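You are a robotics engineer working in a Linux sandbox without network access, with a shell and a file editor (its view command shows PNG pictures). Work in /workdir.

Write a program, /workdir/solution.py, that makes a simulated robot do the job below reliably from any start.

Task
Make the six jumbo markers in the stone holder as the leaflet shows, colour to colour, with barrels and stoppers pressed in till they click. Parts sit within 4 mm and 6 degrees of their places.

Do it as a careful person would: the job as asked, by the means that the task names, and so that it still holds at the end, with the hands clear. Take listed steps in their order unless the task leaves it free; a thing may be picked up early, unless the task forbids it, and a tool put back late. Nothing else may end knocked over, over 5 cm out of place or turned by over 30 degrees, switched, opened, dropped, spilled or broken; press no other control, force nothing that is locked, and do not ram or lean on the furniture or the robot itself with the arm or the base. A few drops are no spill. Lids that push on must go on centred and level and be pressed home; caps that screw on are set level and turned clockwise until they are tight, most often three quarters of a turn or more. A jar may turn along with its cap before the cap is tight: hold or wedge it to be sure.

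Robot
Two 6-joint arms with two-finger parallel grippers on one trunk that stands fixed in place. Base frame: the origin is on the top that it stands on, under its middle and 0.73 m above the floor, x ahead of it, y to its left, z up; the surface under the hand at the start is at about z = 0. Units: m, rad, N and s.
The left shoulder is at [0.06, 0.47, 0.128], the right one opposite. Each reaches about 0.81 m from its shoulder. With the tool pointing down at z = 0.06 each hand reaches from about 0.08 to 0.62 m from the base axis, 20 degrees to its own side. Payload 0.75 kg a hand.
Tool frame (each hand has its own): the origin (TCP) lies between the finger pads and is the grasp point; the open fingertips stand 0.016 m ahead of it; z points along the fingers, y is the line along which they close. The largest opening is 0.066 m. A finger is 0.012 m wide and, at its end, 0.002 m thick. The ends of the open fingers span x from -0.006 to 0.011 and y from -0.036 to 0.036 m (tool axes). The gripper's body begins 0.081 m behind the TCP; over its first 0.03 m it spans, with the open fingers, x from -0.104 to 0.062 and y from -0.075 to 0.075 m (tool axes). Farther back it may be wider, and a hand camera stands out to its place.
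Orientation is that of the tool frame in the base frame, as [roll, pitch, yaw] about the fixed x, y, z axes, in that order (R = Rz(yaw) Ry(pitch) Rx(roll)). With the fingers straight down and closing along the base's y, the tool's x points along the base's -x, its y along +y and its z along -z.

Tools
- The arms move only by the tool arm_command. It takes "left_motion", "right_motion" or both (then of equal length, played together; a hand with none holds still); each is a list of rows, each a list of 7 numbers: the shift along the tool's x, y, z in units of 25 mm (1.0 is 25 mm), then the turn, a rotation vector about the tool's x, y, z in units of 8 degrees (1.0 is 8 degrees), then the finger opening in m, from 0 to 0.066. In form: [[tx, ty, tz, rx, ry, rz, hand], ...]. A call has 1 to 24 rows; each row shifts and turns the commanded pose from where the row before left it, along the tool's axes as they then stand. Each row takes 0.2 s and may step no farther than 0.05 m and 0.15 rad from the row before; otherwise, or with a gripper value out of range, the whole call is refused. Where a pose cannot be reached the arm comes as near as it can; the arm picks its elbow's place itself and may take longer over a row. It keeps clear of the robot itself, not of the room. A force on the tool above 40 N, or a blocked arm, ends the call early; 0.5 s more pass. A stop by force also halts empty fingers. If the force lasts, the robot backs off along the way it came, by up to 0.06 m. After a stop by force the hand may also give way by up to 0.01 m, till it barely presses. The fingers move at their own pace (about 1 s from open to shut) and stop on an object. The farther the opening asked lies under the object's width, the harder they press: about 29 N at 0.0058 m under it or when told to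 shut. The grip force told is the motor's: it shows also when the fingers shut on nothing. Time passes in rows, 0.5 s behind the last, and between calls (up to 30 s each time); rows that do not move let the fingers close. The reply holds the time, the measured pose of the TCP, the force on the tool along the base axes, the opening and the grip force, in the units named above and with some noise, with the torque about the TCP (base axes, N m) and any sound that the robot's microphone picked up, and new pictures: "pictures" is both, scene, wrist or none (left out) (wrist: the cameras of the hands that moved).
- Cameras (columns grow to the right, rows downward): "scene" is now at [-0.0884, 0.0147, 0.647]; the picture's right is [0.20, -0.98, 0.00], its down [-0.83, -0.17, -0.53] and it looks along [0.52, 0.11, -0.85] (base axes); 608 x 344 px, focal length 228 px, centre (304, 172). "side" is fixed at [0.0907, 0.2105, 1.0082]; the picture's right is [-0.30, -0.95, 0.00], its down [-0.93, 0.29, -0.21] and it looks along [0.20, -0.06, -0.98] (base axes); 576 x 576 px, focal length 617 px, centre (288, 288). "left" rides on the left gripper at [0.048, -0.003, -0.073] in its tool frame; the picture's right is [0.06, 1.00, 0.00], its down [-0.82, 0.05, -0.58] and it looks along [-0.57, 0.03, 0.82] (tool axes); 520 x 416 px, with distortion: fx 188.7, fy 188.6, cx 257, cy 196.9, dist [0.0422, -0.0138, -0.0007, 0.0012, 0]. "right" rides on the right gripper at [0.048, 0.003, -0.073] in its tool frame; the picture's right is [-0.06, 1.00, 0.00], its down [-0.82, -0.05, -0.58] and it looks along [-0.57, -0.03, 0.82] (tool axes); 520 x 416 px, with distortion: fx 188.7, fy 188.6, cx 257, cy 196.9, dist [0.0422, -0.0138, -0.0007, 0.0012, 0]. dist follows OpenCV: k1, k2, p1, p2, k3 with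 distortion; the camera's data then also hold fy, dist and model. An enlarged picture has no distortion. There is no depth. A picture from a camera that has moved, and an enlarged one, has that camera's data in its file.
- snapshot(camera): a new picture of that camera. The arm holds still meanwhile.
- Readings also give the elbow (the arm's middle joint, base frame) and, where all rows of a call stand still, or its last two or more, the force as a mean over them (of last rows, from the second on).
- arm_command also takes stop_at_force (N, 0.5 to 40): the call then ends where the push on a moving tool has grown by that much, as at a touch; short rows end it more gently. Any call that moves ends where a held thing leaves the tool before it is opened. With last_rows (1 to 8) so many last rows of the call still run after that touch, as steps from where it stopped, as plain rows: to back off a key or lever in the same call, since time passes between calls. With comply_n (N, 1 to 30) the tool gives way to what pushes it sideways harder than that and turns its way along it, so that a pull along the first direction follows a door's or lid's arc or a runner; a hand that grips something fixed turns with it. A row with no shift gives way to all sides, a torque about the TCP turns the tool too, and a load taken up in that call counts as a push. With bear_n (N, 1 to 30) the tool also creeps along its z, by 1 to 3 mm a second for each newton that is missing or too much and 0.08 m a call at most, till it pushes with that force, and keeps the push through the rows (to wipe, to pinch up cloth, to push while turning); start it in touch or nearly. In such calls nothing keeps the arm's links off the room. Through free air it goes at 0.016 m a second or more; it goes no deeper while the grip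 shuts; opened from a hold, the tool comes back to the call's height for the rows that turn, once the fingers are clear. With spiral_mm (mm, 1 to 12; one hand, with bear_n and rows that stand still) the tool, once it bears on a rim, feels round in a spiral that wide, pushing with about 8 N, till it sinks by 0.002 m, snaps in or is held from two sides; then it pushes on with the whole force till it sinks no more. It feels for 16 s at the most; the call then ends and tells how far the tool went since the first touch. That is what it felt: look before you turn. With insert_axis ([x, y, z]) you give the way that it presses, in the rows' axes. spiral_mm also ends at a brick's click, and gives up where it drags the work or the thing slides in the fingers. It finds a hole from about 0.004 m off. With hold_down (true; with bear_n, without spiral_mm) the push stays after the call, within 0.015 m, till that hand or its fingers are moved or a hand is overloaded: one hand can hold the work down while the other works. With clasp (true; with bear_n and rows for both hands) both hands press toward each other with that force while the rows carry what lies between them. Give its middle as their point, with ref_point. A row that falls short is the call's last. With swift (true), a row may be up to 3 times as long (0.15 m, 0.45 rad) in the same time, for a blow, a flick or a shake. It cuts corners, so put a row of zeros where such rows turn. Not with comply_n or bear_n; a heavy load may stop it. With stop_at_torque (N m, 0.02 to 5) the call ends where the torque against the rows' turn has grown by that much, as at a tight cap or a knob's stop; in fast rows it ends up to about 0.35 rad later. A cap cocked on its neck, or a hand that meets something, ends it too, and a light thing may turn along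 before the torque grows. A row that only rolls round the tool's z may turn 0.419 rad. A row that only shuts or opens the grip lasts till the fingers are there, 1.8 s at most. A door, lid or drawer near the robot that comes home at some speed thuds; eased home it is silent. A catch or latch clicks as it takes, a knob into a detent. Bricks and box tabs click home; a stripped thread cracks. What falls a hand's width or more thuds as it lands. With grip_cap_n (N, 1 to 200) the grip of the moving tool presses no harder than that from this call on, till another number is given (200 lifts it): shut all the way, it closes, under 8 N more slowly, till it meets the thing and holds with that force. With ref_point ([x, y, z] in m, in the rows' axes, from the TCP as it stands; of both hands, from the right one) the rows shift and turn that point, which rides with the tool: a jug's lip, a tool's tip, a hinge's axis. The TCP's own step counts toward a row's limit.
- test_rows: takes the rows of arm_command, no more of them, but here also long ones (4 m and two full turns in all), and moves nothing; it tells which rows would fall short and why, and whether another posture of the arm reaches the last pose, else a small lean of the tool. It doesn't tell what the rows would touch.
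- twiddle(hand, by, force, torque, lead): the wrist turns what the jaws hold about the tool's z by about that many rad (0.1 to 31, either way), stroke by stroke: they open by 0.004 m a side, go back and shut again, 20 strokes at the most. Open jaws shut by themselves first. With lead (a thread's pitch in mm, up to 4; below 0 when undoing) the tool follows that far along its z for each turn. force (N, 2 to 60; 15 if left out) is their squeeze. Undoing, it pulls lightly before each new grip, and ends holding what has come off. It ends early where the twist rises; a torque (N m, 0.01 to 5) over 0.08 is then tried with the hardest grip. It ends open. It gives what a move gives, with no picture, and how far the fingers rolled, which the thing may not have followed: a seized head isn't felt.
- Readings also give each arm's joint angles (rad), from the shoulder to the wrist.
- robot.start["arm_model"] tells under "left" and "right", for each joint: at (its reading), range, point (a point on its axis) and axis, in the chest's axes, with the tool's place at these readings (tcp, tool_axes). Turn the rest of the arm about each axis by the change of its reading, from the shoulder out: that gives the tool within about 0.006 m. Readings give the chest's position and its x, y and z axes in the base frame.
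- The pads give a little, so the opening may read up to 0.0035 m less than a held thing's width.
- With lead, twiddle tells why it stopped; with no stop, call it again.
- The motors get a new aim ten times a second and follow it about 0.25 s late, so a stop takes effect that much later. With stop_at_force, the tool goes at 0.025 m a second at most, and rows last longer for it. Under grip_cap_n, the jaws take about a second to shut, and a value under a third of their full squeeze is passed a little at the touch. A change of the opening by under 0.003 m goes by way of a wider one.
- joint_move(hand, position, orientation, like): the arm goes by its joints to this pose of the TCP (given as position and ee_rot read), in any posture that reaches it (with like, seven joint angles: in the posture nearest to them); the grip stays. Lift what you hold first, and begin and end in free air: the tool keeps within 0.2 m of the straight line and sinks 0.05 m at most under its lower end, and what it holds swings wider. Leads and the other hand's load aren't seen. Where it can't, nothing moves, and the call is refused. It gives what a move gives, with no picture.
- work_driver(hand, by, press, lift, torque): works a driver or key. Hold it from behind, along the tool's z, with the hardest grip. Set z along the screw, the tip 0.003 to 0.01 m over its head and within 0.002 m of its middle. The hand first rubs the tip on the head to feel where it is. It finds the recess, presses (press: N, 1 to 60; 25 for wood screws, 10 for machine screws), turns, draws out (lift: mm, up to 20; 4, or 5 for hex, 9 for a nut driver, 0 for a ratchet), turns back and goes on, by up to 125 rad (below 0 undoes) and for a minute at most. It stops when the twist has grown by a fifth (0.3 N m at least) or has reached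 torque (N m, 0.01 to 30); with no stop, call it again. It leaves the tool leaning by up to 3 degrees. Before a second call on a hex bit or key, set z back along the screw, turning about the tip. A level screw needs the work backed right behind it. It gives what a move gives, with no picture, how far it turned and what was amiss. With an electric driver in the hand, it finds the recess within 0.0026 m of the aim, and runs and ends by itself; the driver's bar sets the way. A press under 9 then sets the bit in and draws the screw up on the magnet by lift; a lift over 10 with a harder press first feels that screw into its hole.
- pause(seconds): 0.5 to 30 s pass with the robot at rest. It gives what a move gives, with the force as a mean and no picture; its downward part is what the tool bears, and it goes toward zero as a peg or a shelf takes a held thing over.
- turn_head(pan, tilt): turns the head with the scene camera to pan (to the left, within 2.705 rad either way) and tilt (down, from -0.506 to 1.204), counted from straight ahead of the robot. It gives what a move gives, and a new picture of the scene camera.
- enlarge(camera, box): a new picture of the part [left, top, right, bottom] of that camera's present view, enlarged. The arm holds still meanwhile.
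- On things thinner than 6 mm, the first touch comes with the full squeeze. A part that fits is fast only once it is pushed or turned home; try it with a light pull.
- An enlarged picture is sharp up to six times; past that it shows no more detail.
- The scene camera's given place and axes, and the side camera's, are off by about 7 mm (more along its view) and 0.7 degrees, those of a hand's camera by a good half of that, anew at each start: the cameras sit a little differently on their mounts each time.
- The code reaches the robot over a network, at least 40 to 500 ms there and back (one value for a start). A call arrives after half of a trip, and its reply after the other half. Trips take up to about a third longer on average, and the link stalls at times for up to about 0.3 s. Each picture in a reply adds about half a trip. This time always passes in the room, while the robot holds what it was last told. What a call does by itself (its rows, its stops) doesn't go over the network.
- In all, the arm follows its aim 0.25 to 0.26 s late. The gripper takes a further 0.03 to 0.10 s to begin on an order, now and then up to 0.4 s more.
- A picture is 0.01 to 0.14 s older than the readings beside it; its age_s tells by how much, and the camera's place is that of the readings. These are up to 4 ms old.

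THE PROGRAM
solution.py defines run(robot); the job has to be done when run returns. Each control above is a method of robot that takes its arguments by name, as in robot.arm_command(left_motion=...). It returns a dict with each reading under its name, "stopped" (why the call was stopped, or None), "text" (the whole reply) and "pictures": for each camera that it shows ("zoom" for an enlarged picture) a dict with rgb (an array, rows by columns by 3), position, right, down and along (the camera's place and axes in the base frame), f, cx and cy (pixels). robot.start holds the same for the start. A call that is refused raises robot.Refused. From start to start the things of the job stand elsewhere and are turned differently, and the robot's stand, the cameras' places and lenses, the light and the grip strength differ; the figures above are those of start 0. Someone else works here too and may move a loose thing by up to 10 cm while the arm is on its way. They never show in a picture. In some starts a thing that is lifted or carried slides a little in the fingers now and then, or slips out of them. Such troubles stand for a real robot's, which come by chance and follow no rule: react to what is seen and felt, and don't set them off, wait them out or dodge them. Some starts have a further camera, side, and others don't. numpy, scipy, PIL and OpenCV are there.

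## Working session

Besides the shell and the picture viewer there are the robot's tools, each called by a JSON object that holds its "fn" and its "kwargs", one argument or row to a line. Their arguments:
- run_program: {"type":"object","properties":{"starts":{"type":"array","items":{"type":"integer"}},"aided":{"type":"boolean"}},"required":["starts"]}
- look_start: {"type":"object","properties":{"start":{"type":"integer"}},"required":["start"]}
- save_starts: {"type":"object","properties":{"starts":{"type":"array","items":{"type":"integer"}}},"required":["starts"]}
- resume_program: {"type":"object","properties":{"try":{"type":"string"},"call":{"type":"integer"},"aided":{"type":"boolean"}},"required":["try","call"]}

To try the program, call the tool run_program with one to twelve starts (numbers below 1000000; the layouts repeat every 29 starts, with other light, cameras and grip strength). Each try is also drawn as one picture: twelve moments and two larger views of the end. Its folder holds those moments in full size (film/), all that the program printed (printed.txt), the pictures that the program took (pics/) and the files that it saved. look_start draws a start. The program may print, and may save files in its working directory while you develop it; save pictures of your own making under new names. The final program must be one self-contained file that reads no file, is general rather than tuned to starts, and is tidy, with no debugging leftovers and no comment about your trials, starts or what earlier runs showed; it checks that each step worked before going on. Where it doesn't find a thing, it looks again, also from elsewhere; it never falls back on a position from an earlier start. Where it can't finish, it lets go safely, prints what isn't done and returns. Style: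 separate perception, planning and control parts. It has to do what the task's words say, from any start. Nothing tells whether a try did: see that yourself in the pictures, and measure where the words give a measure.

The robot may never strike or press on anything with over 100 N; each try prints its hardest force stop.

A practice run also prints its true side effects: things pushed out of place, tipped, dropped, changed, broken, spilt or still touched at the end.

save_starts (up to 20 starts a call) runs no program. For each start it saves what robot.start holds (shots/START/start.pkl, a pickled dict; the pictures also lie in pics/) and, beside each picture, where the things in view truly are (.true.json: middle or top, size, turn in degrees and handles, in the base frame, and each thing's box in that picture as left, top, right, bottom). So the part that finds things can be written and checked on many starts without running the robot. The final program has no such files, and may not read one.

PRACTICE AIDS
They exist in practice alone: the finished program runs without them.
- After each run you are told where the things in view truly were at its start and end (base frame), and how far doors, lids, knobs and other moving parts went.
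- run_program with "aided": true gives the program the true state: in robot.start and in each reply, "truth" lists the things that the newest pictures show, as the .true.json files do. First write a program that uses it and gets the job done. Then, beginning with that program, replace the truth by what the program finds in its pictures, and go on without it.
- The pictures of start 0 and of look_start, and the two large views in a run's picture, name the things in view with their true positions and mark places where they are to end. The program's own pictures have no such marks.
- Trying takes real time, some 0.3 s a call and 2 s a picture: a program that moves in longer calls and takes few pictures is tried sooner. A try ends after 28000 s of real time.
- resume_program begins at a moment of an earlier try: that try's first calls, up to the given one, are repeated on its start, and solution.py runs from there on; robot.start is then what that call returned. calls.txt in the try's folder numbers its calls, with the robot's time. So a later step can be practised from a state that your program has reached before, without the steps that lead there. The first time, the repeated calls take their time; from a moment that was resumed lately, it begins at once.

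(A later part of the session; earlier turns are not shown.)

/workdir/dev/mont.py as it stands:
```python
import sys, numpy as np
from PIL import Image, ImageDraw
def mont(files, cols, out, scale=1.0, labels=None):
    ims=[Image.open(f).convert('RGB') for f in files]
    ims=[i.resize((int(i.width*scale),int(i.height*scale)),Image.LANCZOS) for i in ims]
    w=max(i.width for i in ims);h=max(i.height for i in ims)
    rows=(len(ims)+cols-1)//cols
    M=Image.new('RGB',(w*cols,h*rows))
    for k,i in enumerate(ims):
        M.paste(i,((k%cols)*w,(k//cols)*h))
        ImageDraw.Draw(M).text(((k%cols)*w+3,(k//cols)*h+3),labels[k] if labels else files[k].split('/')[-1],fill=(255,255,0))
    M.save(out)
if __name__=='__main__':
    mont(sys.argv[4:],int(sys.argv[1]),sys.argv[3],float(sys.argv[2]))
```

```bash
cd /workdir; cat dev/dbg.py dev/hand0.py dev/x1.py dev/x3.py dev/sv.py dev/tsurvey.py dev/feas.py dev/load.py; ls runs; ls old/src_v0
```

```text
import pickle
from PIL import Image
np.set_printoptions(precision=2, suppress=True, linewidth=200)
LOG=[]; PICS={}; VERB=[1]
def trace(arm,rows,r):
    LOG.append(dict(side=arm.side,aim=(arm.aim.p,arm.aim.R),n=len(rows),r={k:v for k,v in r.items() if k not in('pictures','truth')}))
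    extra=[l for l in r['text'].split('\n') if not l.startswith(('time','left_','right_','chest','head','left joints','right joints'))]
    LINES.append(f"   [{arm.side[0]} #{len(LOG)} t={r['time']:.1f} n={len(rows)} p={arm.tool.p*1000} e={(arm.tool.p-arm.aim.p)*1000} f={arm.force} w={arm.opening*1000:.1f} gf={r[arm.side+'_gripper_force']}] {r['stopped'] or ''} {' '.join(extra)}")
LINES=[]
def note(*a): LINES.append(' '.join(str(x) for x in a))
def keep(name,pic,**kw):
    PICS[name]=dict(pic,**kw); Image.fromarray(pic['rgb']).save(name+'.png')
def saveall(): open('trace.txt','w').write('\n'.join(LINES)+'\n'); pickle.dump(LOG,open('log.pkl','wb')); pickle.dump(PICS,open('pics.pkl','wb'))
def draw(view,fits,k=2):
    im=cv2.resize(view.rgb.astype(np.uint8),None,fx=k,fy=k,interpolation=cv2.INTER_CUBIC)
    for f in fits:
        for u,m in zip(view.pixels(f.camera,f.outline.points),f.matched):
            if np.abs(u).max()<1e4: cv2.circle(im,tuple(((u+0.5)*k).astype(int)),1,(255,255,255) if m else (255,0,255),-1)
    return im
def toolR(head,tilt):
    c,s=np.cos(head),np.sin(head); z=np.array([c*np.sin(tilt),s*np.sin(tilt),-np.cos(tilt)]); y=np.array([-s,c,0]); return np.column_stack([np.cross(y,z),y,z])
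def truth_world(truth):
    w=World(); T={t['name']:t for t in truth}; h=T['stone marker holder']
    w.holder.pose=on_table(*h['centre'][:2],np.radians(h['yaw']))
    for c in range(6): w.parts[CAP,c].stand_in(w.holder,c,FITTED_TOP[CAP])
    for shape,nm,slots in ((BARREL,'marker barrel',{4:3,0:4,2:5,1:0,5:1,3:2}),(CORE,'ink core',{2:6,4:7,0:8,5:9,3:10,1:11})):
        rack=w.racks[shape]; est=[]
        for c,i in slots.items():
            t=T.get(f'{COLOURS[c]} {nm}')
            if t: yaw=np.radians(t['yaw']); est.append(np.array(t['centre'][:2])-turn(UP*yaw)[:2,:2]@rack.holes[i])
            w.parts[shape,c].stand_in(rack,i,RACKED_TOP[shape])
        rack.pose=on_table(*np.mean(est,0),yaw)
    for c in range(6):
        t=T.get(f'{COLOURS[c]} end stopper')
        if t: w.parts[STOPPER,c].local=Pose([*t['centre'][:2],0.021])
    return w
def saved_truth(s):
    import json,glob; T={}
    for f in glob.glob(f'/workdir/shots/{s}/pics/*.true.json'):
        j=json.load(open(f)); j=j['things'] if isinstance(j,dict) else j
        for t in j: T[t['name']]=t
    return list(T.values())
GRIP=Pose((0.0029,0,0.0008))
class Hand(Arm):
    def __init__(s,robot,side,world):
        super().__init__(robot,side); s.world=world; s.raw=robot.start['pictures'][side]
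        s.mount=(s.pose@GRIP).inverse()@View(s.raw).stated; s.dp=np.zeros(3); s.dR=np.eye(3); s.held=None; s.k=0
    def true(s):
        g=s.pose@GRIP; return Pose(g.p+s.dp,s.dR@g.R)
    def reading(s,T): return Pose(T.p-s.dp,s.dR.T@T.R)@GRIP.inverse()
    def shot(s,name,zoom=1.8,cy=0):
        hw,hh=260/zoom,208/zoom; cy=max(cy,hh)
        pic=s.robot.enlarge(camera=s.side,box=[257-hw,cy-hh,257+hw,cy+hh])['pictures']['zoom']; s.k+=1; s.name=f'{s.side[0]}{s.k:02d}_{name}'
        keep(s.name,pic,p=s.pose.p,R=s.pose.R,w=s.opening,mount=(s.mount.p,s.mount.R)); return View(pic)
    def calibrate(s):
        v=s.shot('cal',2.2,170); f=fit_mount(v,s.mount,s.opening); s.mount=f.camera; print('mount',s.mount.p*1000,f.share())
    def look(s,things,name,span=0.02,held=True):
        v=s.shot(name); mask_fingers(v,s.mount,s.opening); fits=[]; hide=[]
        cam0=s.true()@s.mount
        if s.held:
            s.inhand,f=fit_part(v,s.mount,s.held,s.inhand,(0.003,0.05)); fits.append(f)
            print('  held',s.inhand.p*1000,'axis',np.degrees(np.arctan2(s.inhand.axis[:2],-s.inhand.axis[2])),f.count(),round(f.share(),2))
        def of(cam): return world_outline(v,s.world,things,cam,[(s.held.shape,cam@s.mount.inverse()@s.inhand)] if s.held else [])
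        cam=best_shift(v,cam0,of(cam0),lattice((span,span/10),(span,span/10),(span,span/4)))
        f=fit_camera(v,cam,of,(0.01,0.02 if len(things)>1 else 0.001),prior=cam0); fits.append(f)
        T=f.camera@s.mount.inverse(); g=s.pose@GRIP; s.dp=T.p-g.p; s.dR=T.R@g.R.T
        print('look',s.name,f.count(),round(f.share(),2),'dp',s.dp*1000,'dR',np.degrees(rotvec_of(s.dR)),'stated',(s.pose.inverse()@v.stated).p*1000)
        PICS[s.name].update(cam=(f.camera.p,f.camera.R),inhand=(s.inhand.p,s.inhand.R) if s.held else None)
        Image.fromarray(draw(v,fits)).save('d_'+s.name+'.png'); return v,f
    def head(s,p): return np.arctan2(p[1]-s.chain.points[0][1],p[0]-s.chain.points[0][0])
    def pick(s,part,tilt,depth,b=0.004,dh=0.0,opening=0.04,hover=0.03,things=None):
        R=toolR(s.head(part.pose.p)+dh,tilt)
        def G(): return Pose(part.pose.p-UP*depth-R[:,2]*(TIP-b),R)
        s.grip=opening; z=max(s.aim.p[2],0.21)
        A=s.reading(G()); s.travel(Pose([*s.aim.p[:2],z],s.aim.R),Pose([*A.p[:2],z],A.R),A.shifted(UP*(depth+hover)))
        things=things or ([part.block]+[p for p in s.world.located() if p.block is part.block] if part.block else [part])
        s.look(things,'pick')
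        s.lower(np.zeros(3),s.reading(G()).p+UP*(depth+0.008),0.001)
        v,f=s.look(things,'pick',0.004)
        P,f=fit_part(v,f.camera,part,part.pose,(0.002,0.02),lambda X:v.shows(f.camera,X)); print('  own fit',(P.p-part.pose.p)*1000,P.axis,f.share())
        part.local=part.block.pose.inverse()@P if part.block else P
        s.lower(np.zeros(3),s.reading(G()).p,0.003); print('  grasp miss',(s.true().p-G().p)*1000)
        s.set_grip(0.0); s.inhand=s.true().inverse()@part.pose; s.held=part; part.local=None; part.block=None
        print('  expect',s.inhand.p*1000,np.degrees(np.arctan2(s.inhand.axis[:2],-s.inhand.axis[2])))
    def over(s,point,tilt,dh=0.0):
        R=toolR(s.head(point)+dh,tilt); R=turn_onto(R@s.inhand.axis,UP)@R
        return s.reading(Pose(point+UP*s.held.shape.length-R@s.inhand.p,R))
    def tip(s): return (s.true()@s.inhand)([0,0,-s.held.shape.length])
    def tip_in_tool(s): return (GRIP@s.inhand)([0,0,-s.held.shape.length])
def far(robot,cam,P,k,name):
    c=robot.start['pictures'][cam]; v=View(c); u=v.pixels(v.stated,np.array(P,float)); hw,hh=v.width/2/k,v.height/2/k
    u=np.clip(u,[hw,hh],[v.width-hw,v.height-hh]); keep(name,robot.enlarge(camera=cam,box=[float(x) for x in (u[0]-hw,u[1]-hh,u[0]+hw,u[1]+hh)])['pictures']['zoom'])
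def run(robot):
    try: go(robot)
    finally: saveall()
def tr(L,name): print('  TRUTH',[(t['centre'],t.get('tilt')) for t in L.reply.get('truth',[]) if t['name']==name])
def insert(L,mouth,tilt,depth,step,tag,off=np.zeros(3)):
    w=L.world; things=[w.holder]+[p for p in w.located() if p.block is w.holder]
    L.travel(L.over(mouth+UP*0.04,tilt)); L.look(things,'place')
    far(L.robot,'scene',L.tip(),6,'sc'+tag); L.shot('held'+tag,3.0,60)
    L.travel(L.over(mouth+UP*0.025,tilt))
    def goal(h): return L.pose(L.tip_in_tool())+mouth+off+UP*h-L.tip()
    L.lower(L.tip_in_tool(),goal(0.008),0.002); L.look(things,'place',0.003); print('  tip miss',(L.tip()-mouth)*1000)
    L.lower(L.tip_in_tool(),goal(0.002),0.0006); print('  tip miss',(L.tip()-mouth)*1000)
    for i in range(int(depth/step)):
        lat=(mouth+off-L.tip())*LEVEL
        L.command([L.aim.shifted(-UP*step+0.5*lat)]); print('  tip',(L.tip()-mouth)*1000)
        if 'snap' in L.reply['text']: break
    L.look(things,'in',0.003); print('  tip',(L.tip()-mouth)*1000)
def go(robot):
    w=truth_world(robot.start['truth']); L=Hand(robot,'left',w); Rr=Hand(robot,'right',w); L.calibrate()
    Rr.travel(Pose((0.28,-0.4,0.25),Rr.aim.R))
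    c=2
    part=w.parts[BARREL,c]; L.pick(part,0.3,0.016)
    L.travel(L.aim.shifted(UP*0.05),stride=0.015); L.travel(L.aim.shifted(UP*0.11))
    mouth=w.parts[CAP,c].pose.p; L.travel(L.over(mouth+UP*0.11,0.3)); insert(L,mouth,0.3,0.052,0.005,'b')
    L.command([L.pose.shifted(-UP*0.003)]); L.set_grip(0.035); L.held=None; L.travel(L.aim.shifted(UP*0.06)); part.stand_in(w.holder,c,0.141)
    mouth=part.pose.p
    part=w.parts[CORE,c]; L.pick(part,0.65,0.016,opening=0.03)
    L.travel(L.aim.shifted(UP*0.04),stride=0.015); L.travel(L.aim.shifted(UP*0.07)); L.travel(L.over(mouth+UP*0.04,0.65)); insert(L,mouth,0.65,0.05,0.005,'c')
    L.set_grip(0.03); L.held=None; L.shot('dropped',3.0,120); tr(L,'yellow ink core'); L.travel(L.aim.shifted(UP*0.03)); far(robot,'side',mouth,6,'sd_core')
    part=w.parts[STOPPER,c]; L.pick(part,0.5,0.005,opening=0.04)
    L.travel(L.aim.shifted(UP*0.2)); insert(L,mouth,0.5,0.036,0.003,'s')
    L.command([L.pose.shifted(-UP*0.003)]); L.set_grip(0.035); L.held=None; L.travel(L.aim.shifted(UP*0.03)); L.shot('done',3.0,120); far(robot,'scene',mouth,6,'sc_done')
def run(robot):
    arms={s:Arm(robot,s) for s in ('left','right')}; P=Planner(World(),{s:a.linkage for s,a in arms.items()})
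    for s,A in arms.items():
        A.follow(P.route(s,A.grip,Pose((0.33,A.linkage.shoulder[1],0.26),toolR(0,0.5)),gripper_hull(0.066)))
    v=overview(robot)
    keep('over',dict(rgb=v.rgb.astype(np.uint8),f=v.f,cx=v.centre[0]+.5,cy=v.centre[1]+.5,position=v.stated.p,right=v.stated.R[:,0],down=v.stated.R[:,1],along=v.stated.R[:,2]))
    saveall()
import glob,os
def over(s):
    f=glob.glob(f'/workdir/runs/014_start{s}/pics.pkl')
    if f: return pickle.load(open(f[0],'rb'))['over']
    P=pickle.load(open(f'/workdir/runs/013_start{s}/pics.pkl','rb'))
    return dict(P['t00'],rgb=np.vstack([np.hstack([P[f't{i}{j}']['rgb'] for i in range(2)]) for j in range(2)]))
OVER=[0,1,2,3,4,5,6,7,8,9,10,11,12,13,14,18,19]
exec(open('/workdir/dev/load.py').read()); exec(open('/workdir/dev/sv.py').read())
import sys,time
def show(v,w,name,k=1.5):
    cam=v.stated; o=world_outline(v,cam,w,w.blocks()+w.located()); im=draw(v,[Fit(cam,o,np.ones(len(o),bool))],k)
    px=lambda P:tuple(((v.pixels(cam,P)+.5)*k).astype(int))
    if w.leaflet is not None: cv2.line(im,px(w.leaflet[0]),px(w.leaflet[1]),(255,0,0),2)
    for s in w.bare_spots: cv2.circle(im,px(s),2,(0,90,0),-1)
    Image.fromarray(im).save(name)
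for s in map(int,sys.argv[1:]) if sys.argv[1:] else OVER:
    LINES.clear(); v=View(over(s)); w=World(); S=Survey(w,v,v.stated); t0=time.time()
    ok=[S.find_holder(),S.find_rack(BARREL),S.find_rack(CORE)]; w.leaflet=S.find_leaflet(); w.bare_spots=S.find_bare_spots(); t1=time.time()
    for c in range(6): p=w.parts[STOPPER,c]; p.put(S.find_loose(p))
    T=truth_world(saved_truth(s)); e=lambda a,b:(a.p-b.p)[:2]*1000
    print(s,ok,f'{t1-t0:.1f}s {time.time()-t1:.1f}s','n',len(w.located()),'H',e(w.holder.pose,T.holder.pose),'B',e(w.racks[BARREL].pose,T.racks[BARREL].pose),'C',e(w.racks[CORE].pose,T.racks[CORE].pose),
      'S',' '.join('none' if not p.local else ('LIE' if p.pose.axis[2]<.7 else '')+(str(e(p.pose,T.parts[STOPPER,p.colour].pose).round()) if T.parts[STOPPER,p.colour].local else '?') for p in [w.parts[STOPPER,c] for c in range(6)]),flush=True)
    show(v,w,f'/tmp/sv{s}.png'); open(f'/tmp/sv{s}.txt','w').write('\n'.join(LINES)); pickle.dump(w,open(f'/tmp/world{s}.pkl','wb'))
exec(open('/workdir/dev/load.py').read())
import sys,time
links={'left':Linkage(np.array([0.06,0.47,0.128])),'right':Linkage(np.array([0.06,-0.47,0.128]))}
for s in map(int,sys.argv[1:]):
    T=saved_truth(s); w=truth_world(T); w.bare_spots=np.c_[lattice((0.14,0.02),(0.26,0.02))+[0.28,0.02],np.zeros(15*27)]
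    for t in T:
        if t['tilt']>45:
            c=COLOURS.index(t['name'].split()[0]); a=np.radians(t['yaw']); w.parts[STOPPER,c].put(resting(STOPPER,np.r_[t['centre'][:2],0],np.array([np.cos(a),np.sin(a),0])))
    P=Planner(w,links); out=[]; t0=time.time()
    for shape in (BARREL,CORE,STOPPER):
        for c in range(6):
            part=w.parts[shape,c]
            if not part.local: continue
            for k in range(3):
                try: m=P.plan(part,{'left':0,'right':0})
                except Trouble: out.append('XXX'); break
                al=np.degrees(angle_between(m.grip.axis,-part.pose.axis))
                out.append(f"{m.side[0]}{al:.0f}:{m.cost:.1f}"+('' if m.seat.host else '>'))
                part.put(m.seat.pose,m.seat.block,m.seat.hole)
                if m.seat.host: break
            if shape is CORE: part.put(None)
        out.append('|')
    print(s,' '.join(out),f'{time.time()-t0:.0f}s',flush=True)
import glob as _g
for _f in sorted(_g.glob('/workdir/src/*.py'))+['/workdir/dev/dbg.py']: exec(compile(open(_f).read(),_f,'exec'))
003_start8
004_start0
005_start0
006_start0
007_start0
008_start0
008_start5
009_start0
010_start0
011_start0
012_start0
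013_start1
013_start13
013_start18
013_start19
013_start2
013_start8
014_start0
014_start1
014_start10
014_start11
014_start12
014_start14
014_start3
014_start4
014_start5
014_start6
014_start7
014_start9
a_geom.py
b_model.py
c_vision.py
e_arm.py
```

```bash
cd /workdir; ls runs/010_start0 runs/010_start0/pics | head -80; cut -c1-200 runs/010_start0/printed.txt | head -190
```

```text
runs/010_start0:
calls.txt
d_l02_pick.png
d_l03_pick.png
d_l04_place.png
d_l06_place.png
d_l07_in.png
d_l08_pick.png
d_l09_pick.png
d_l10_place.png
d_l12_place.png
d_l13_in.png
d_l15_pick.png
d_l16_pick.png
d_l17_place.png
d_l19_place.png
d_l20_in.png
film
film.png
l01_cal.png
l02_pick.png
l03_pick.png
l04_place.png
l05_heldb.png
l06_place.png
l07_in.png
l08_pick.png
l09_pick.png
l10_place.png
l11_heldc.png
l12_place.png
l13_in.png
l14_dropped.png
l15_pick.png
l16_pick.png
l17_place.png
l18_helds.png
l19_place.png
l20_in.png
l21_done.png
log.pkl
pics
pics.pkl
printed.txt
sc_done.png
scb.png
scc.png
scs.png
sd_core.png
solution.py

runs/010_start0/pics:
000_left.json
000_left.png
000_right.json
000_right.png
000_scene.json
000_scene.png
000_side.json
000_side.png
001_zoom.json
001_zoom.png
005_zoom.json
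005_zoom.png
017_zoom.json
017_zoom.png
029_zoom.json
029_zoom.png
030_zoom.json
030_zoom.png
031_zoom.json
031_zoom.png
038_zoom.json
038_zoom.png
057_zoom.json
057_zoom.png
063_zoom.json
063_zoom.png
069_zoom.json
069_zoom.png
mount [ 50.22   1.75 -77.28] 1.0
   [r t=3.6 n=10 p=[ 280.7 -399.1  249.4] e=[ 0.7  0.9 -0.6] f=[4.6 0.9 1.3] w=66.1 gf=0.0]  
   [l t=6.6 n=10 p=[369.2 383.5 181.7] e=[ 0.72 -0.63  2.61] f=[0.  0.  2.4] w=39.7 gf=0.1]  
look l02_pick 380 0.74 dp [-0.32  0.34  0.02] dR [-0.47 -0.83  0.97] stated [ 47.29  -2.64 -71.93]
   [l t=9.1 n=1 p=[368.3 383.9 168. ] e=[ 0.01 -0.35  2.49] f=[ 0.1 -0.1  2.8] w=39.7 gf=0.1]  
   [l t=9.8 n=1 p=[368.3 384.1 162.9] e=[-0.25 -0.07  3.42] f=[-0.5  0.2  2.9] w=39.7 gf=0.1]  
   [l t=10.6 n=1 p=[369.8 383.4 159.9] e=[ 0.99 -0.59  3.65] f=[-0.6  0.6  2.9] w=39.7 gf=0.1]  
   [l t=11.4 n=1 p=[367.8 383.8 156.2] e=[-0.12 -0.49  1.95] f=[ 2.  -0.8  2.8] w=39.7 gf=0.1]  
   [l t=12.1 n=1 p=[365.6 384.3 170.7] e=[-2.83  0.05 -7.55] f=[ 0.8 -0.5 -3.6] w=39.7 gf=0.0]  
   [l t=12.9 n=1 p=[368.6 383.7 172. ] e=[-2.72 -0.05  1.27] f=[-0.9  0.3  1.3] w=39.7 gf=0.0]  
   [l t=13.7 n=1 p=[370.6 383.1 166. ] e=[-0.83 -0.66  3.51] f=[0.5 0.3 3. ] w=39.7 gf=0.0]  
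   [l t=14.4 n=1 p=[369.2 383.9 160.9] e=[-0.62 -0.43  3.35] f=[ 0.3 -0.6  2.8] w=39.7 gf=0.0]  
   [l t=15.2 n=1 p=[369.5 383.4 158.9] e=[-0.13 -0.85  3.48] f=[ 0.  -0.2  3. ] w=39.7 gf=0.1]  
   [l t=15.9 n=1 p=[369.5 383.7 156.6] e=[ 0.22 -0.72  3.18] f=[-0.9 -0.8  3.4] w=39.7 gf=0.0]  
look l03_pick 391 0.7 dp [-0.31  0.22  0.24] dR [-0.49 -0.86  0.97] stated [ 46.91  -2.68 -72.08]
  own fit [ 0.7  -0.23 -0.71] [0. 0. 1.] 0.9398907103825137
   [l t=18.7 n=1 p=[370.  383.5 144.2] e=[ 0.72 -0.88  4.26] f=[-0.5 -0.4  3.2] w=39.7 gf=0.1]  
   [l t=19.4 n=1 p=[369.5 383.7 137.4] e=[ 0.46 -0.75  4.12] f=[-0.2 -0.4  3. ] w=39.7 gf=0.2]  
   [l t=20.2 n=1 p=[369.6 383.8 134.5] e=[ 0.56 -0.61  4.14] f=[-0.6  0.2  2.6] w=39.7 gf=0.2]  
   [l t=21.0 n=1 p=[369.9 383.7 131.8] e=[ 0.91 -0.62  3.44] f=[0.1 0.5 2.6] w=39.7 gf=0.1]  
  grasp miss [ 0.42 -0.01 -0.36]
   [l t=22.1 n=1 p=[369.9 383.6 131.6] e=[ 0.91 -0.72  3.24] f=[-0.2  0.7  5.4] w=17.4 gf=28.6]  
  expect [-4.59 -0.13 -3.82] [-19.    -0.71]
   [l t=23.5 n=4 p=[367.4 383.7 171.7] e=[-1.59 -0.62 -6.66] f=[ 1.6 -1.1 -3.8] w=17.3 gf=29.2]  
   [l t=24.9 n=4 p=[368.5 385.6 284.2] e=[-0.49  1.28 -4.16] f=[-0.7  1.4 -4.2] w=17.3 gf=28.7]  
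   [l t=26.8 n=7 p=[284.1 175.5 277.1] e=[-1.91  4.21 -0.21] f=[-2.4  3.3 -3.2] w=16.9 gf=28.2]  
   [l t=27.8 n=2 p=[285.9 173.1 214.1] e=[-0.11  1.81  6.79] f=[-0.2 -0.3  2. ] w=16.9 gf=28.9]  
  held [-3.87 -0.04 -4.63] axis [-16.81  -0.32] 164 0.9
look l04_place 304 0.97 dp [-0.96  0.26  1.96] dR [-1.18 -0.55  0.39] stated [ 47.16  -2.07 -71.51]
   [l t=31.1 n=1 p=[287.5 171.7 195.4] e=[0.42 1.13 5.36] f=[ 0.6 -0.9  2.1] w=16.9 gf=29.2]  
   [l t=31.9 n=1 p=[286.4 171.2 183.1] e=[0.24 0.4  5.37] f=[ 0.6 -0.7  2.6] w=16.9 gf=28.8]  
   [l t=32.7 n=1 p=[286.5 171.4 178. ] e=[0.31 0.22 5.81] f=[0.2 0.7 3.6] w=16.9 gf=29.2]  
   [l t=33.4 n=1 p=[286.3 171.4 174.4] e=[0.22 0.01 4.94] f=[0.2 0.5 3.3] w=16.9 gf=28.7]  
   [l t=34.2 n=1 p=[285.9 171.8 172.4] e=[-0.17  0.2   4.94] f=[ 0.1 -0.9  2.9] w=16.9 gf=29.1]  
  held [-3.75 -0.03 -4.8 ] axis [-16.73  -0.2 ] 169 0.92
look l06_place 311 0.93 dp [-0.54  0.12  2.21] dR [-1.28 -0.42  0.44] stated [ 46.89  -1.94 -72.16]
  tip miss [-0.42 -0.55  7.75]
   [l t=37.1 n=1 p=[286.7 172.  169.3] e=[0.42 0.12 5.  ] f=[ 0.6 -0.6  2.4] w=16.9 gf=29.1]  
   [l t=37.8 n=1 p=[286.7 171.8 166.9] e=[ 0.62 -0.26  4.6 ] f=[ 0.3 -0.1  1.7] w=16.9 gf=28.3]  
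   [l t=38.6 n=1 p=[285.3 173.6 178.5] e=[-0.59  1.27 -7.8 ] f=[ 0.6 -1.1 -3.2] w=16.9 gf=29.1]  
   [l t=39.4 n=1 p=[287.1 172.  179.1] e=[-1.54  3.24 -0.63] f=[-2.3  3.2 -1.3] w=16.9 gf=29.3]  
   [l t=40.1 n=1 p=[289.8 168.6 177.9] e=[0.92 0.79 5.03] f=[-0.3 -0.5  2.5] w=16.9 gf=29.4]  
   [l t=40.9 n=1 p=[287.1 171.7 168.3] e=[1.35 0.51 1.62] f=[ 2.3 -2.4  1.4] w=16.9 gf=28.8]  
   [l t=41.7 n=1 p=[287.3 172.  166.7] e=[1.56 0.9  2.02] f=[ 1.2 -2.4  1.3] w=17.0 gf=28.7]  
  tip miss [0.45 0.35 2.04]
   [l t=42.4 n=1 p=[286.1 171.4 163.2] e=[0.58 0.47 3.52] f=[ 2.3 -0.8  2.5] w=17.0 gf=28.9]  
  tip [-0.52 -0.55 -1.45]
   [l t=43.2 n=1 p=[286.6 170.9 159.3] e=[ 0.82 -0.3   4.62] f=[ 1.  -0.4  2.8] w=17.0 gf=29.4]  
  tip [ 0.28 -1.45 -5.35]
   [l t=44.0 n=1 p=[286.6 171.7 154.8] e=[ 0.96 -0.23  5.12] f=[-0.3 -0.2  3.5] w=17.0 gf=28.8]  
  tip [ 0.29 -0.65 -9.85]
   [l t=44.7 n=1 p=[287.4 171.7 151. ] e=[ 1.91 -0.56  6.32] f=[ 0.6 -1.5  5.6] w=17.0 gf=29.0]  
  tip [  1.67  -1.   -13.64]
   [l t=45.5 n=1 p=[286.9 171.9 146.7] e=[ 2.24 -0.85  7.02] f=[0.6 0.5 6.2] w=17.0 gf=29.0]  
  tip [  1.46  -1.21 -17.93]
   [l t=46.2 n=1 p=[287.5 171.7 144.2] e=[ 3.57 -1.66  9.52] f=[ 1.6 -1.1 10.9] w=16.9 gf=29.1]  
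  tip [  2.42  -2.08 -20.42]
   [l t=47.0 n=1 p=[287.4 172.3 139.8] e=[ 4.68 -2.1  10.12] f=[1.6 0.  9.6] w=16.9 gf=28.9]  
  tip [  2.97  -2.1  -24.79]
   [l t=47.8 n=1 p=[286.3 173.  135.7] e=[ 5.07 -2.45 11.02] f=[ 2.3 -1.7 10.1] w=16.9 gf=29.3]   heard: snap
  tip [  2.02  -1.6  -28.88]
  held [-2.54  0.35 -6.95] axis [-21.26  -0.47] 104 0.57
look l07_in 278 0.95 dp [-0.94 -0.15  2.32] dR [-1.29 -0.51  0.41] stated [ 47.27  -2.24 -72.26]
  tip [ -4.77   8.36 -27.11]
   [l t=50.4 n=1 p=[286.8 172.5 134.6] e=[ 0.5 -0.5  1.9] f=[ 0.6 -2.3  5.8] w=16.9 gf=29.1]  
   [l t=52.2 n=1 p=[286.8 172.6 134.6] e=[ 0.5 -0.4  1.9] f=[ 1.  -1.7  1.9] w=34.9 gf=0.0]  
   [l t=53.2 n=2 p=[285.2 173.1 185.4] e=[-1.1  0.1 -7.3] f=[ 0.8 -0.4 -3.2] w=34.9 gf=0.2]  
   [l t=56.2 n=12 p=[360.4 -74.5 135.3] e=[0.07 0.65 6.72] f=[ 0.3 -2.   2.1] w=30.3 gf=0.1]  
look l08_pick 412 0.75 dp [-0.98  0.12  3.23] dR [-1.35 -0.19  0.36] stated [ 47.79  -2.02 -71.75]
   [l t=59.1 n=1 p=[360.8 -75.1 118.6] e=[0.49 0.5  6.31] f=[ 0.8 -0.6  3.1] w=30.3 gf=0.1]  
   [l t=59.9 n=1 p=[361.  -75.9 110.9] e=[ 0.91 -0.14  5.72] f=[-0.2 -1.3  2.4] w=30.3 gf=0.0]  
   [l t=60.6 n=1 p=[361.1 -76.1 108.8] e=[ 1.33 -0.58  6.49] f=[ 0.8 -0.5  2.7] w=30.3 gf=0.0]  
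   [l t=61.4 n=1 p=[360.6 -74.9 104.8] e=[1.49 0.   4.49] f=[ 1.  -0.9  2.9] w=30.3 gf=0.1]  
look l09_pick 368 0.74 dp [-0.99 -0.51  5.1 ] dR [-0.58  0.05  0.33] stated [ 47.7   -1.85 -72.25]
  own fit [-0.95  1.65  1.45] [-0.01  0.01  1.  ] 0.5866666666666667
   [l t=64.1 n=1 p=[359.9 -73.8  93.6] e=[ 1.86 -0.52  6.23] f=[ 1.1 -0.5  2.5] w=30.3 gf=0.0]  
   [l t=64.9 n=1 p=[359.3 -72.6  85.9] e=[1.51 0.33 5.3 ] f=[ 0.2 -1.1  2.3] w=30.3 gf=0.0]  
   [l t=65.7 n=1 p=[359.1 -72.7  82.5] e=[1.26 0.49 4.44] f=[-0.7  1.   2.7] w=30.3 gf=0.2]  
   [l t=66.4 n=1 p=[359.7 -73.3  81.3] e=[1.7  0.09 5.24] f=[-1.   0.2  2.2] w=30.3 gf=0.0]  
  grasp miss [ 0.28 -0.17  0.04]
   [l t=67.4 n=1 p=[359.2 -73.7  80.2] e=[ 1.2  -0.31  4.14] f=[-0.8  2.4  4.2] w=10.8 gf=28.6]  
  expect [-9.98  0.48 -1.95] [-35.84  -0.31]
   [l t=68.6 n=3 p=[357.4 -71.1  96.2] e=[ -0.6    2.29 -19.86] f=[ 0.9 -1.6 -4. ] w=10.8 gf=28.0]  
   [l t=69.5 n=2 p=[357.8 -72.4 166.5] e=[ -0.2    0.99 -19.56] f=[ 2.  -1.4 -3.7] w=10.8 gf=29.0]  
   [l t=71.7 n=8 p=[284.9 171.4 255.5] e=[ 1.38 -3.82 -0.31] f=[ 2.8 -3.9  1.3] w=10.8 gf=29.1]  
   [l t=72.5 n=1 p=[284.6 172.  255.1] e=[ 1.08 -3.22 -0.71] f=[ 4.2 -4.4  1. ] w=10.8 gf=29.0]  
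  held [-5.87  0.35 -4.42] axis [-30.7    0.27] 109 0.69
look l10_place 217 0.97 dp [-1.71 -0.94  3.9 ] dR [-0.77 -0.48  0.48] stated [ 47.44  -1.87 -72.09]
   [l t=75.9 n=1 p=[284.9 173.7 242.6] e=[-2.13  1.43  0.17] f=[-2.8  3.3 -3.5] w=10.8 gf=29.5]  
   [l t=76.6 n=1 p=[286.8 171.1 238.5] e=[-1.9  -0.15  5.51] f=[-0.7  0.   3.1] w=10.8 gf=29.1]  
   [l t=77.4 n=1 p=[286.7 172.4 229.5] e=[-1.76 -0.56  3.7 ] f=[ 1.4 -2.4  2.3] w=10.8 gf=29.0]  
   [l t=78.2 n=1 p=[286.5 173.  226.8] e=[-1.94 -0.1   3.24] f=[ 0.4 -1.9  2.3] w=10.8 gf=28.9]  
   [l t=78.9 n=1 p=[287.2 172.9 225.7] e=[-1.38 -0.09  4.14] f=[ 0.  -1.3  2.6] w=10.8 gf=29.1]  
  held [-5.71  0.39 -4.56] axis [-30.    0.4] 98 0.63
look l12_place 289 0.96 dp [-2.04 -0.18  4.38] dR [-0.76 -0.64  0.49] stated [ 47.8   -2.2  -72.21]
  tip miss [0.85 0.06 8.81]
   [l t=81.6 n=1 p=[287.2 173.  222.5] e=[-0.96  0.03  4.69] f=[0.  0.2 3. ] w=10.8 gf=29.0]  
   [l t=82.3 n=1 p=[286.9 173.8 219.7] e=[-0.78  0.85  3.89] f=[ 0.8 -0.6  3. ] w=10.8 gf=29.2]  
   [l t=83.3 n=1 p=[286.1 174.2 235.2] e=[-1.35  1.79 -4.61] f=[ 0.3  1.2 -3.1] w=10.8 gf=29.1]  
   [l t=84.1 n=1 p=[287.5 171.8 235.7] e=[-0.96  1.47  4.86] f=[-0.3  0.2  3.4] w=10.8 gf=28.6]  
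   [l t=84.8 n=1 p=[287.  173.  225.9] e=[-0.42  1.73  4.3 ] f=[ 0.6 -0.7  3.1] w=10.8 gf=29.0]  
   [l t=85.6 n=1 p=[286.1 172.7 221.9] e=[-1.02  1.49  4.16] f=[ 1.9 -0.9  3.4] w=10.8 gf=29.7]  
   [l t=86.4 n=1 p=[286.3 172.5 220.5] e=[-0.94  1.22  4.76] f=[0.6 0.5 2.5] w=10.8 gf=29.3]  
   [l t=87.1 n=1 p=[286.1 172.4 219.2] e=[-1.12  0.88  5.46] f=[-0.1 -0.1  2.2] w=10.8 gf=28.8]  
  tip miss [-0.15 -0.57  2.32]
   [l t=87.9 n=1 p=[285.8 172.8 213.9] e=[-1.49  1.    5.16] f=[0.3 0.2 2.8] w=10.8 gf=29.2]  
  tip [-0.4  -0.23 -2.98]
   [l t=88.7 n=1 p=[286.4 172.2 208.7] e=[-1.09  0.28  4.96] f=[-1.1  0.2  3.1] w=10.8 gf=28.7]  
  tip [ 0.15 -0.77 -8.18]
   [l t=89.4 n=1 p=[286.4 172.6 203.5] e=[-1.01  0.29  4.76] f=[-0.4 -0.3  2.1] w=10.8 gf=29.3]  
  tip [  0.15  -0.37 -13.38]
   [l t=90.2 n=1 p=[286.3 172.8 198.3] e=[-1.04  0.31  4.56] f=[-0.4 -0.6  2.8] w=10.8 gf=28.9]  
  tip [  0.1   -0.24 -18.58]
   [l t=91.0 n=1 p=[286.1 172.8 193.2] e=[-1.19  0.19  4.46] f=[ 0.3 -1.   2.8] w=10.8 gf=29.4]  
  tip [ -0.09  -0.13 -23.68]
   [l t=91.7 n=1 p=[286.1 172.7 188.3] e=[-1.24  0.03  4.56] f=[-1.3 -0.3  3.7] w=10.8 gf=28.3]  
  tip [ -0.05  -0.4  -28.58]
   [l t=92.5 n=1 p=[286.6 172.3 183.3] e=[-0.76 -0.57  4.56] f=[-0.4 -0.4  3.5] w=10.8 gf=29.4]  
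  tip [  0.3   -0.61 -33.59]
   [l t=93.2 n=1 p=[286.3 172.7 178.3] e=[-0.91 -0.48  4.56] f=[-0.3 -0.9  3. ] w=10.8 gf=29.4]  
  tip [  0.    -0.21 -38.59]
   [l t=94.0 n=1 p=[286.3 172.7 173.8] e=[-0.91 -0.58  5.06] f=[-0.6 -0.1  3. ] w=10.8 gf=29.3]  
  tip [  0.    -0.21 -43.09]
   [l t=94.8 n=1 p=[286.4 172.8 168.1] e=[-0.81 -0.59  4.36] f=[-1.5 -0.5  3.9] w=10.8 gf=28.8]  
  tip [  0.1   -0.11 -48.79]
  held [-6.09 -1.24 -5.24] axis [-38.35  -3.14] 59 0.36
look l13_in 343 0.79 dp [-2.1   0.76  1.38] dR [-1.65 -0.99  0.27] stated [ 47.56  -2.02 -72.04]
  tip [ -4.89  11.06 -50.44]
   [l t=97.4 n=1 p=[286.5 172.9 167.4] e=[-0.71 -0.49  3.66] f=[ 0.2 -1.3  3.1] w=29.8 gf=0.0]  
  TRUTH [([0.286, 0.17, 0.087], 1)]
   [l t=98.5 n=1 p=[285.7 175.8 185.9] e=[-1.51  2.41 -7.84] f=[ 1.1 -0.8 -3.1] w=29.8 gf=0.1]  
   [l t=101.7 n=11 p=[221.1  40.   67.7] e=[ 2.21 -1.55  5.53] f=[ 0.2 -0.5  2.5] w=39.7 gf=0.0]  
look l15_pick 57 0.68 dp [-2.38  2.18  4.58] dR [-1.65 -0.99  0.27] stated [ 48.01  -1.78 -72.01]
   [l t=103.8 n=1 p=[219.7  40.   51.4] e=[ 2.55 -1.67  6.13] f=[ 0.  -1.   2.3] w=39.7 gf=0.0]  
   [l t=104.5 n=1 p=[219.   39.5  43. ] e=[ 2.11 -2.23  5.67] f=[ 0.3 -0.7  2.7] w=39.7 gf=0.1]  
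   [l t=105.3 n=1 p=[218.7  40.   38.7] e=[ 1.73 -2.04  4.69] f=[ 0.1 -0.7  2.8] w=39.7 gf=0.0]  
   [l t=106.1 n=1 p=[218.7  39.9  37.7] e=[ 1.49 -2.21  5.69] f=[ 0.3 -0.5  3.8] w=39.7 gf=0.1]  
look l16_pick 69 0.77 dp [-2.53  2.3   4.43] dR [-1.64 -0.99  0.27] stated [ 47.73  -1.63 -71.87]
  own fit [ 0.06 -0.07 -0.2 ] [-0.01  0.02  1.  ] 0.6931818181818182
   [l t=108.4 n=1 p=[218.9  39.1  29.8] e=[ 1.36 -3.03  5.37] f=[ 0.4 -0.6  2.9] w=39.7 gf=0.1]  
   [l t=109.2 n=1 p=[218.6  39.4  26.5] e=[ 0.82 -3.14  5.3 ] f=[ 0.7 -0.7  2.6] w=39.7 gf=0.1]  
   [l t=109.9 n=1 p=[218.2  39.8  24.7] e=[ 0.04 -3.01  5.5 ] f=[ 0.3 -0.2  2.7] w=39.7 gf=0.1]  
  grasp miss [-1.15 -0.15  0.76]
   [l t=111.1 n=1 p=[218.1  40.1  23.3] e=[-0.06 -2.71  4.1 ] f=[-0.8  0.2  4. ] w=17.5 gf=29.4]  
  expect [-3.15  1.09  7.36] [-27.68   0.63]
   [l t=112.9 n=6 p=[217.   43.  208.3] e=[ -1.16   0.19 -10.9 ] f=[-0.1 -0.5 -3.4] w=17.5 gf=28.8]  
   [l t=114.5 n=5 p=[283.9 168.3 201.1] e=[-1.31 -2.84 -3.5 ] f=[ 3.7 -5.   1.7] w=17.5 gf=29.1]  
  held [-2.19  0.07  6.69] axis [-23.1   -0.07] 71 0.77
look l17_place 355 0.83 dp [-2.22  1.3   1.24] dR [-1.7  -0.94  0.18] stated [ 47.33  -2.08 -72.09]
   [l t=118.2 n=1 p=[284.6 172.1 192.9] e=[-2.22  0.67  0.05] f=[-3.7  3.7 -3.1] w=17.5 gf=29.1]  
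   [l t=118.9 n=1 p=[287.2 170.2 188.2] e=[-1.4  -0.75  4.74] f=[0.1 0.3 3.1] w=17.5 gf=28.9]  
   [l t=119.7 n=1 p=[286.6 171.7 181.7] e=[-1.4  -0.62  5.05] f=[ 0.9 -0.8  2.8] w=17.5 gf=29.0]  
   [l t=120.4 n=1 p=[286.6 171.9 179.4] e=[-1.38 -0.41  5.99] f=[-0.2 -0.8  3. ] w=17.5 gf=28.9]  
   [l t=121.2 n=1 p=[286.8 171.8 177.3] e=[-1.15 -0.41  5.89] f=[-0.2 -0.2  3.5] w=17.5 gf=29.3]  
   [l t=122.0 n=1 p=[286.9 171.5 175.3] e=[-0.9  -0.69  5.89] f=[ 0.1 -0.4  3.2] w=17.5 gf=28.7]  
  held [-1.81  0.17  5.4 ] axis [-26.75   1.04] 50 0.56
look l19_place 392 0.84 dp [-2.03  1.21  1.33] dR [-1.67 -1.08  0.29] stated [ 47.53  -2.07 -72.28]
  tip miss [-0.94  1.29  8.63]
   [l t=124.7 n=1 p=[288.  171.  172.1] e=[-0.65 -0.03  6.34] f=[-0.3 -0.9  2.9] w=17.5 gf=29.1]  
   [l t=125.4 n=1 p=[287.9 171.  168.9] e=[-0.66  0.38  5.14] f=[ 0.4 -0.7  2.6] w=17.5 gf=28.8]  
   [l t=126.2 n=1 p=[287.4 171.5 181.7] e=[-1.12  1.28 -6.06] f=[ 0.3 -0.8 -3.1] w=17.5 gf=28.7]  
   [l t=127.0 n=1 p=[289.1 169.3 183. ] e=[-0.16  0.69  2.41] f=[ 0.8 -0.3  0.8] w=17.5 gf=28.8]  
   [l t=127.7 n=1 p=[288.4 169.6 177.1] e=[0.19 0.33 4.4 ] f=[ 0.7 -1.5  2.7] w=17.5 gf=29.0]  
   [l t=128.5 n=1 p=[287.9 169.9 173.4] e=[-0.07  0.36  5.34] f=[ 1.3 -0.6  2. ] w=17.5 gf=28.3]  
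   [l t=129.3 n=1 p=[287.7 170.  171.4] e=[-0.27  0.32  5.94] f=[0.  0.2 2.2] w=17.5 gf=29.6]  
   [l t=130.0 n=1 p=[287.8 170.  168.6] e=[-0.25  0.21  5.14] f=[ 1.2 -0.3  3.1] w=17.5 gf=29.3]  
  tip miss [-0.06 -0.22  1.93]
   [l t=130.8 n=1 p=[287.5 170.  166.2] e=[-0.59  0.1   5.74] f=[ 0.  -0.1  2.6] w=17.5 gf=29.0]  
  tip [-0.36 -0.22 -0.47]
   [l t=131.6 n=1 p=[288.1 170.2 163.8] e=[-0.17  0.19  6.34] f=[ 0.9 -0.9  3.4] w=17.5 gf=29.0]  
  tip [ 0.31 -0.03 -2.87]
   [l t=132.3 n=1 p=[288.5 169.6 160.5] e=[ 0.39 -0.42  6.04] f=[-0.2 -1.4  2.3] w=17.5 gf=29.4]  
  tip [ 0.66 -0.6  -6.17]
   [l t=133.1 n=1 p=[288.5 169.9 157.8] e=[ 0.72 -0.43  6.34] f=[-0.6 -0.4  4.5] w=17.5 gf=28.8]  
  tip [ 0.71 -0.33 -8.87]
   [l t=133.8 n=1 p=[288.7 169.3 156.5] e=[ 1.27 -1.19  8.04] f=[-0.2 -0.5  6.6] w=17.5 gf=29.2]   heard: snap
  tip [  0.97  -1.06 -10.16]
  held [ 3.67  1.25 -1.57] axis [-26.7   10.31] 32 0.36
look l20_in 363 0.82 dp [-1.78  0.21  2.02] dR [-1.33 -0.88  0.38] stated [ 47.22  -2.06 -71.93]
  tip [-5.17  3.09 -5.09]
   [l t=136.3 n=1 p=[289.4 167.9 156.4] e=[ 0.7 -1.4  2.9] f=[ 3.  -3.6  4.1] w=17.5 gf=28.7]  
   [l t=138.2 n=1 p=[289.4 167.9 156.3] e=[ 0.7 -1.4  2.8] f=[ 1.5 -1.6  0.7] w=34.5 gf=0.1]  
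   [l t=138.9 n=1 p=[286.9 171.  176.3] e=[-1.8  1.7 -7.2] f=[ 0.6 -0.7 -3.7] w=34.5 gf=0.1]  
```

```bash
cd /workdir; R=runs/010_start0; python3 dev/mont.py 4 0.45 /tmp/m.png $R/d_l02_pick.png $R/d_l03_pick.png $R/d_l04_place.png $R/d_l06_place.png $R/d_l08_pick.png $R/d_l09_pick.png $R/d_l10_place.png $R/d_l12_place.png $R/d_l15_pick.png $R/d_l16_pick.png $R/d_l17_place.png $R/d_l19_place.png; python3 dev/mont.py 3 1 /tmp/m2.png start0/pics/000_left.png start0/pics/000_right.png $R/l14_dropped.png $R/l21_done.png $R/sc_done.png $R/l07_in.png
```

```text
(no output)
```

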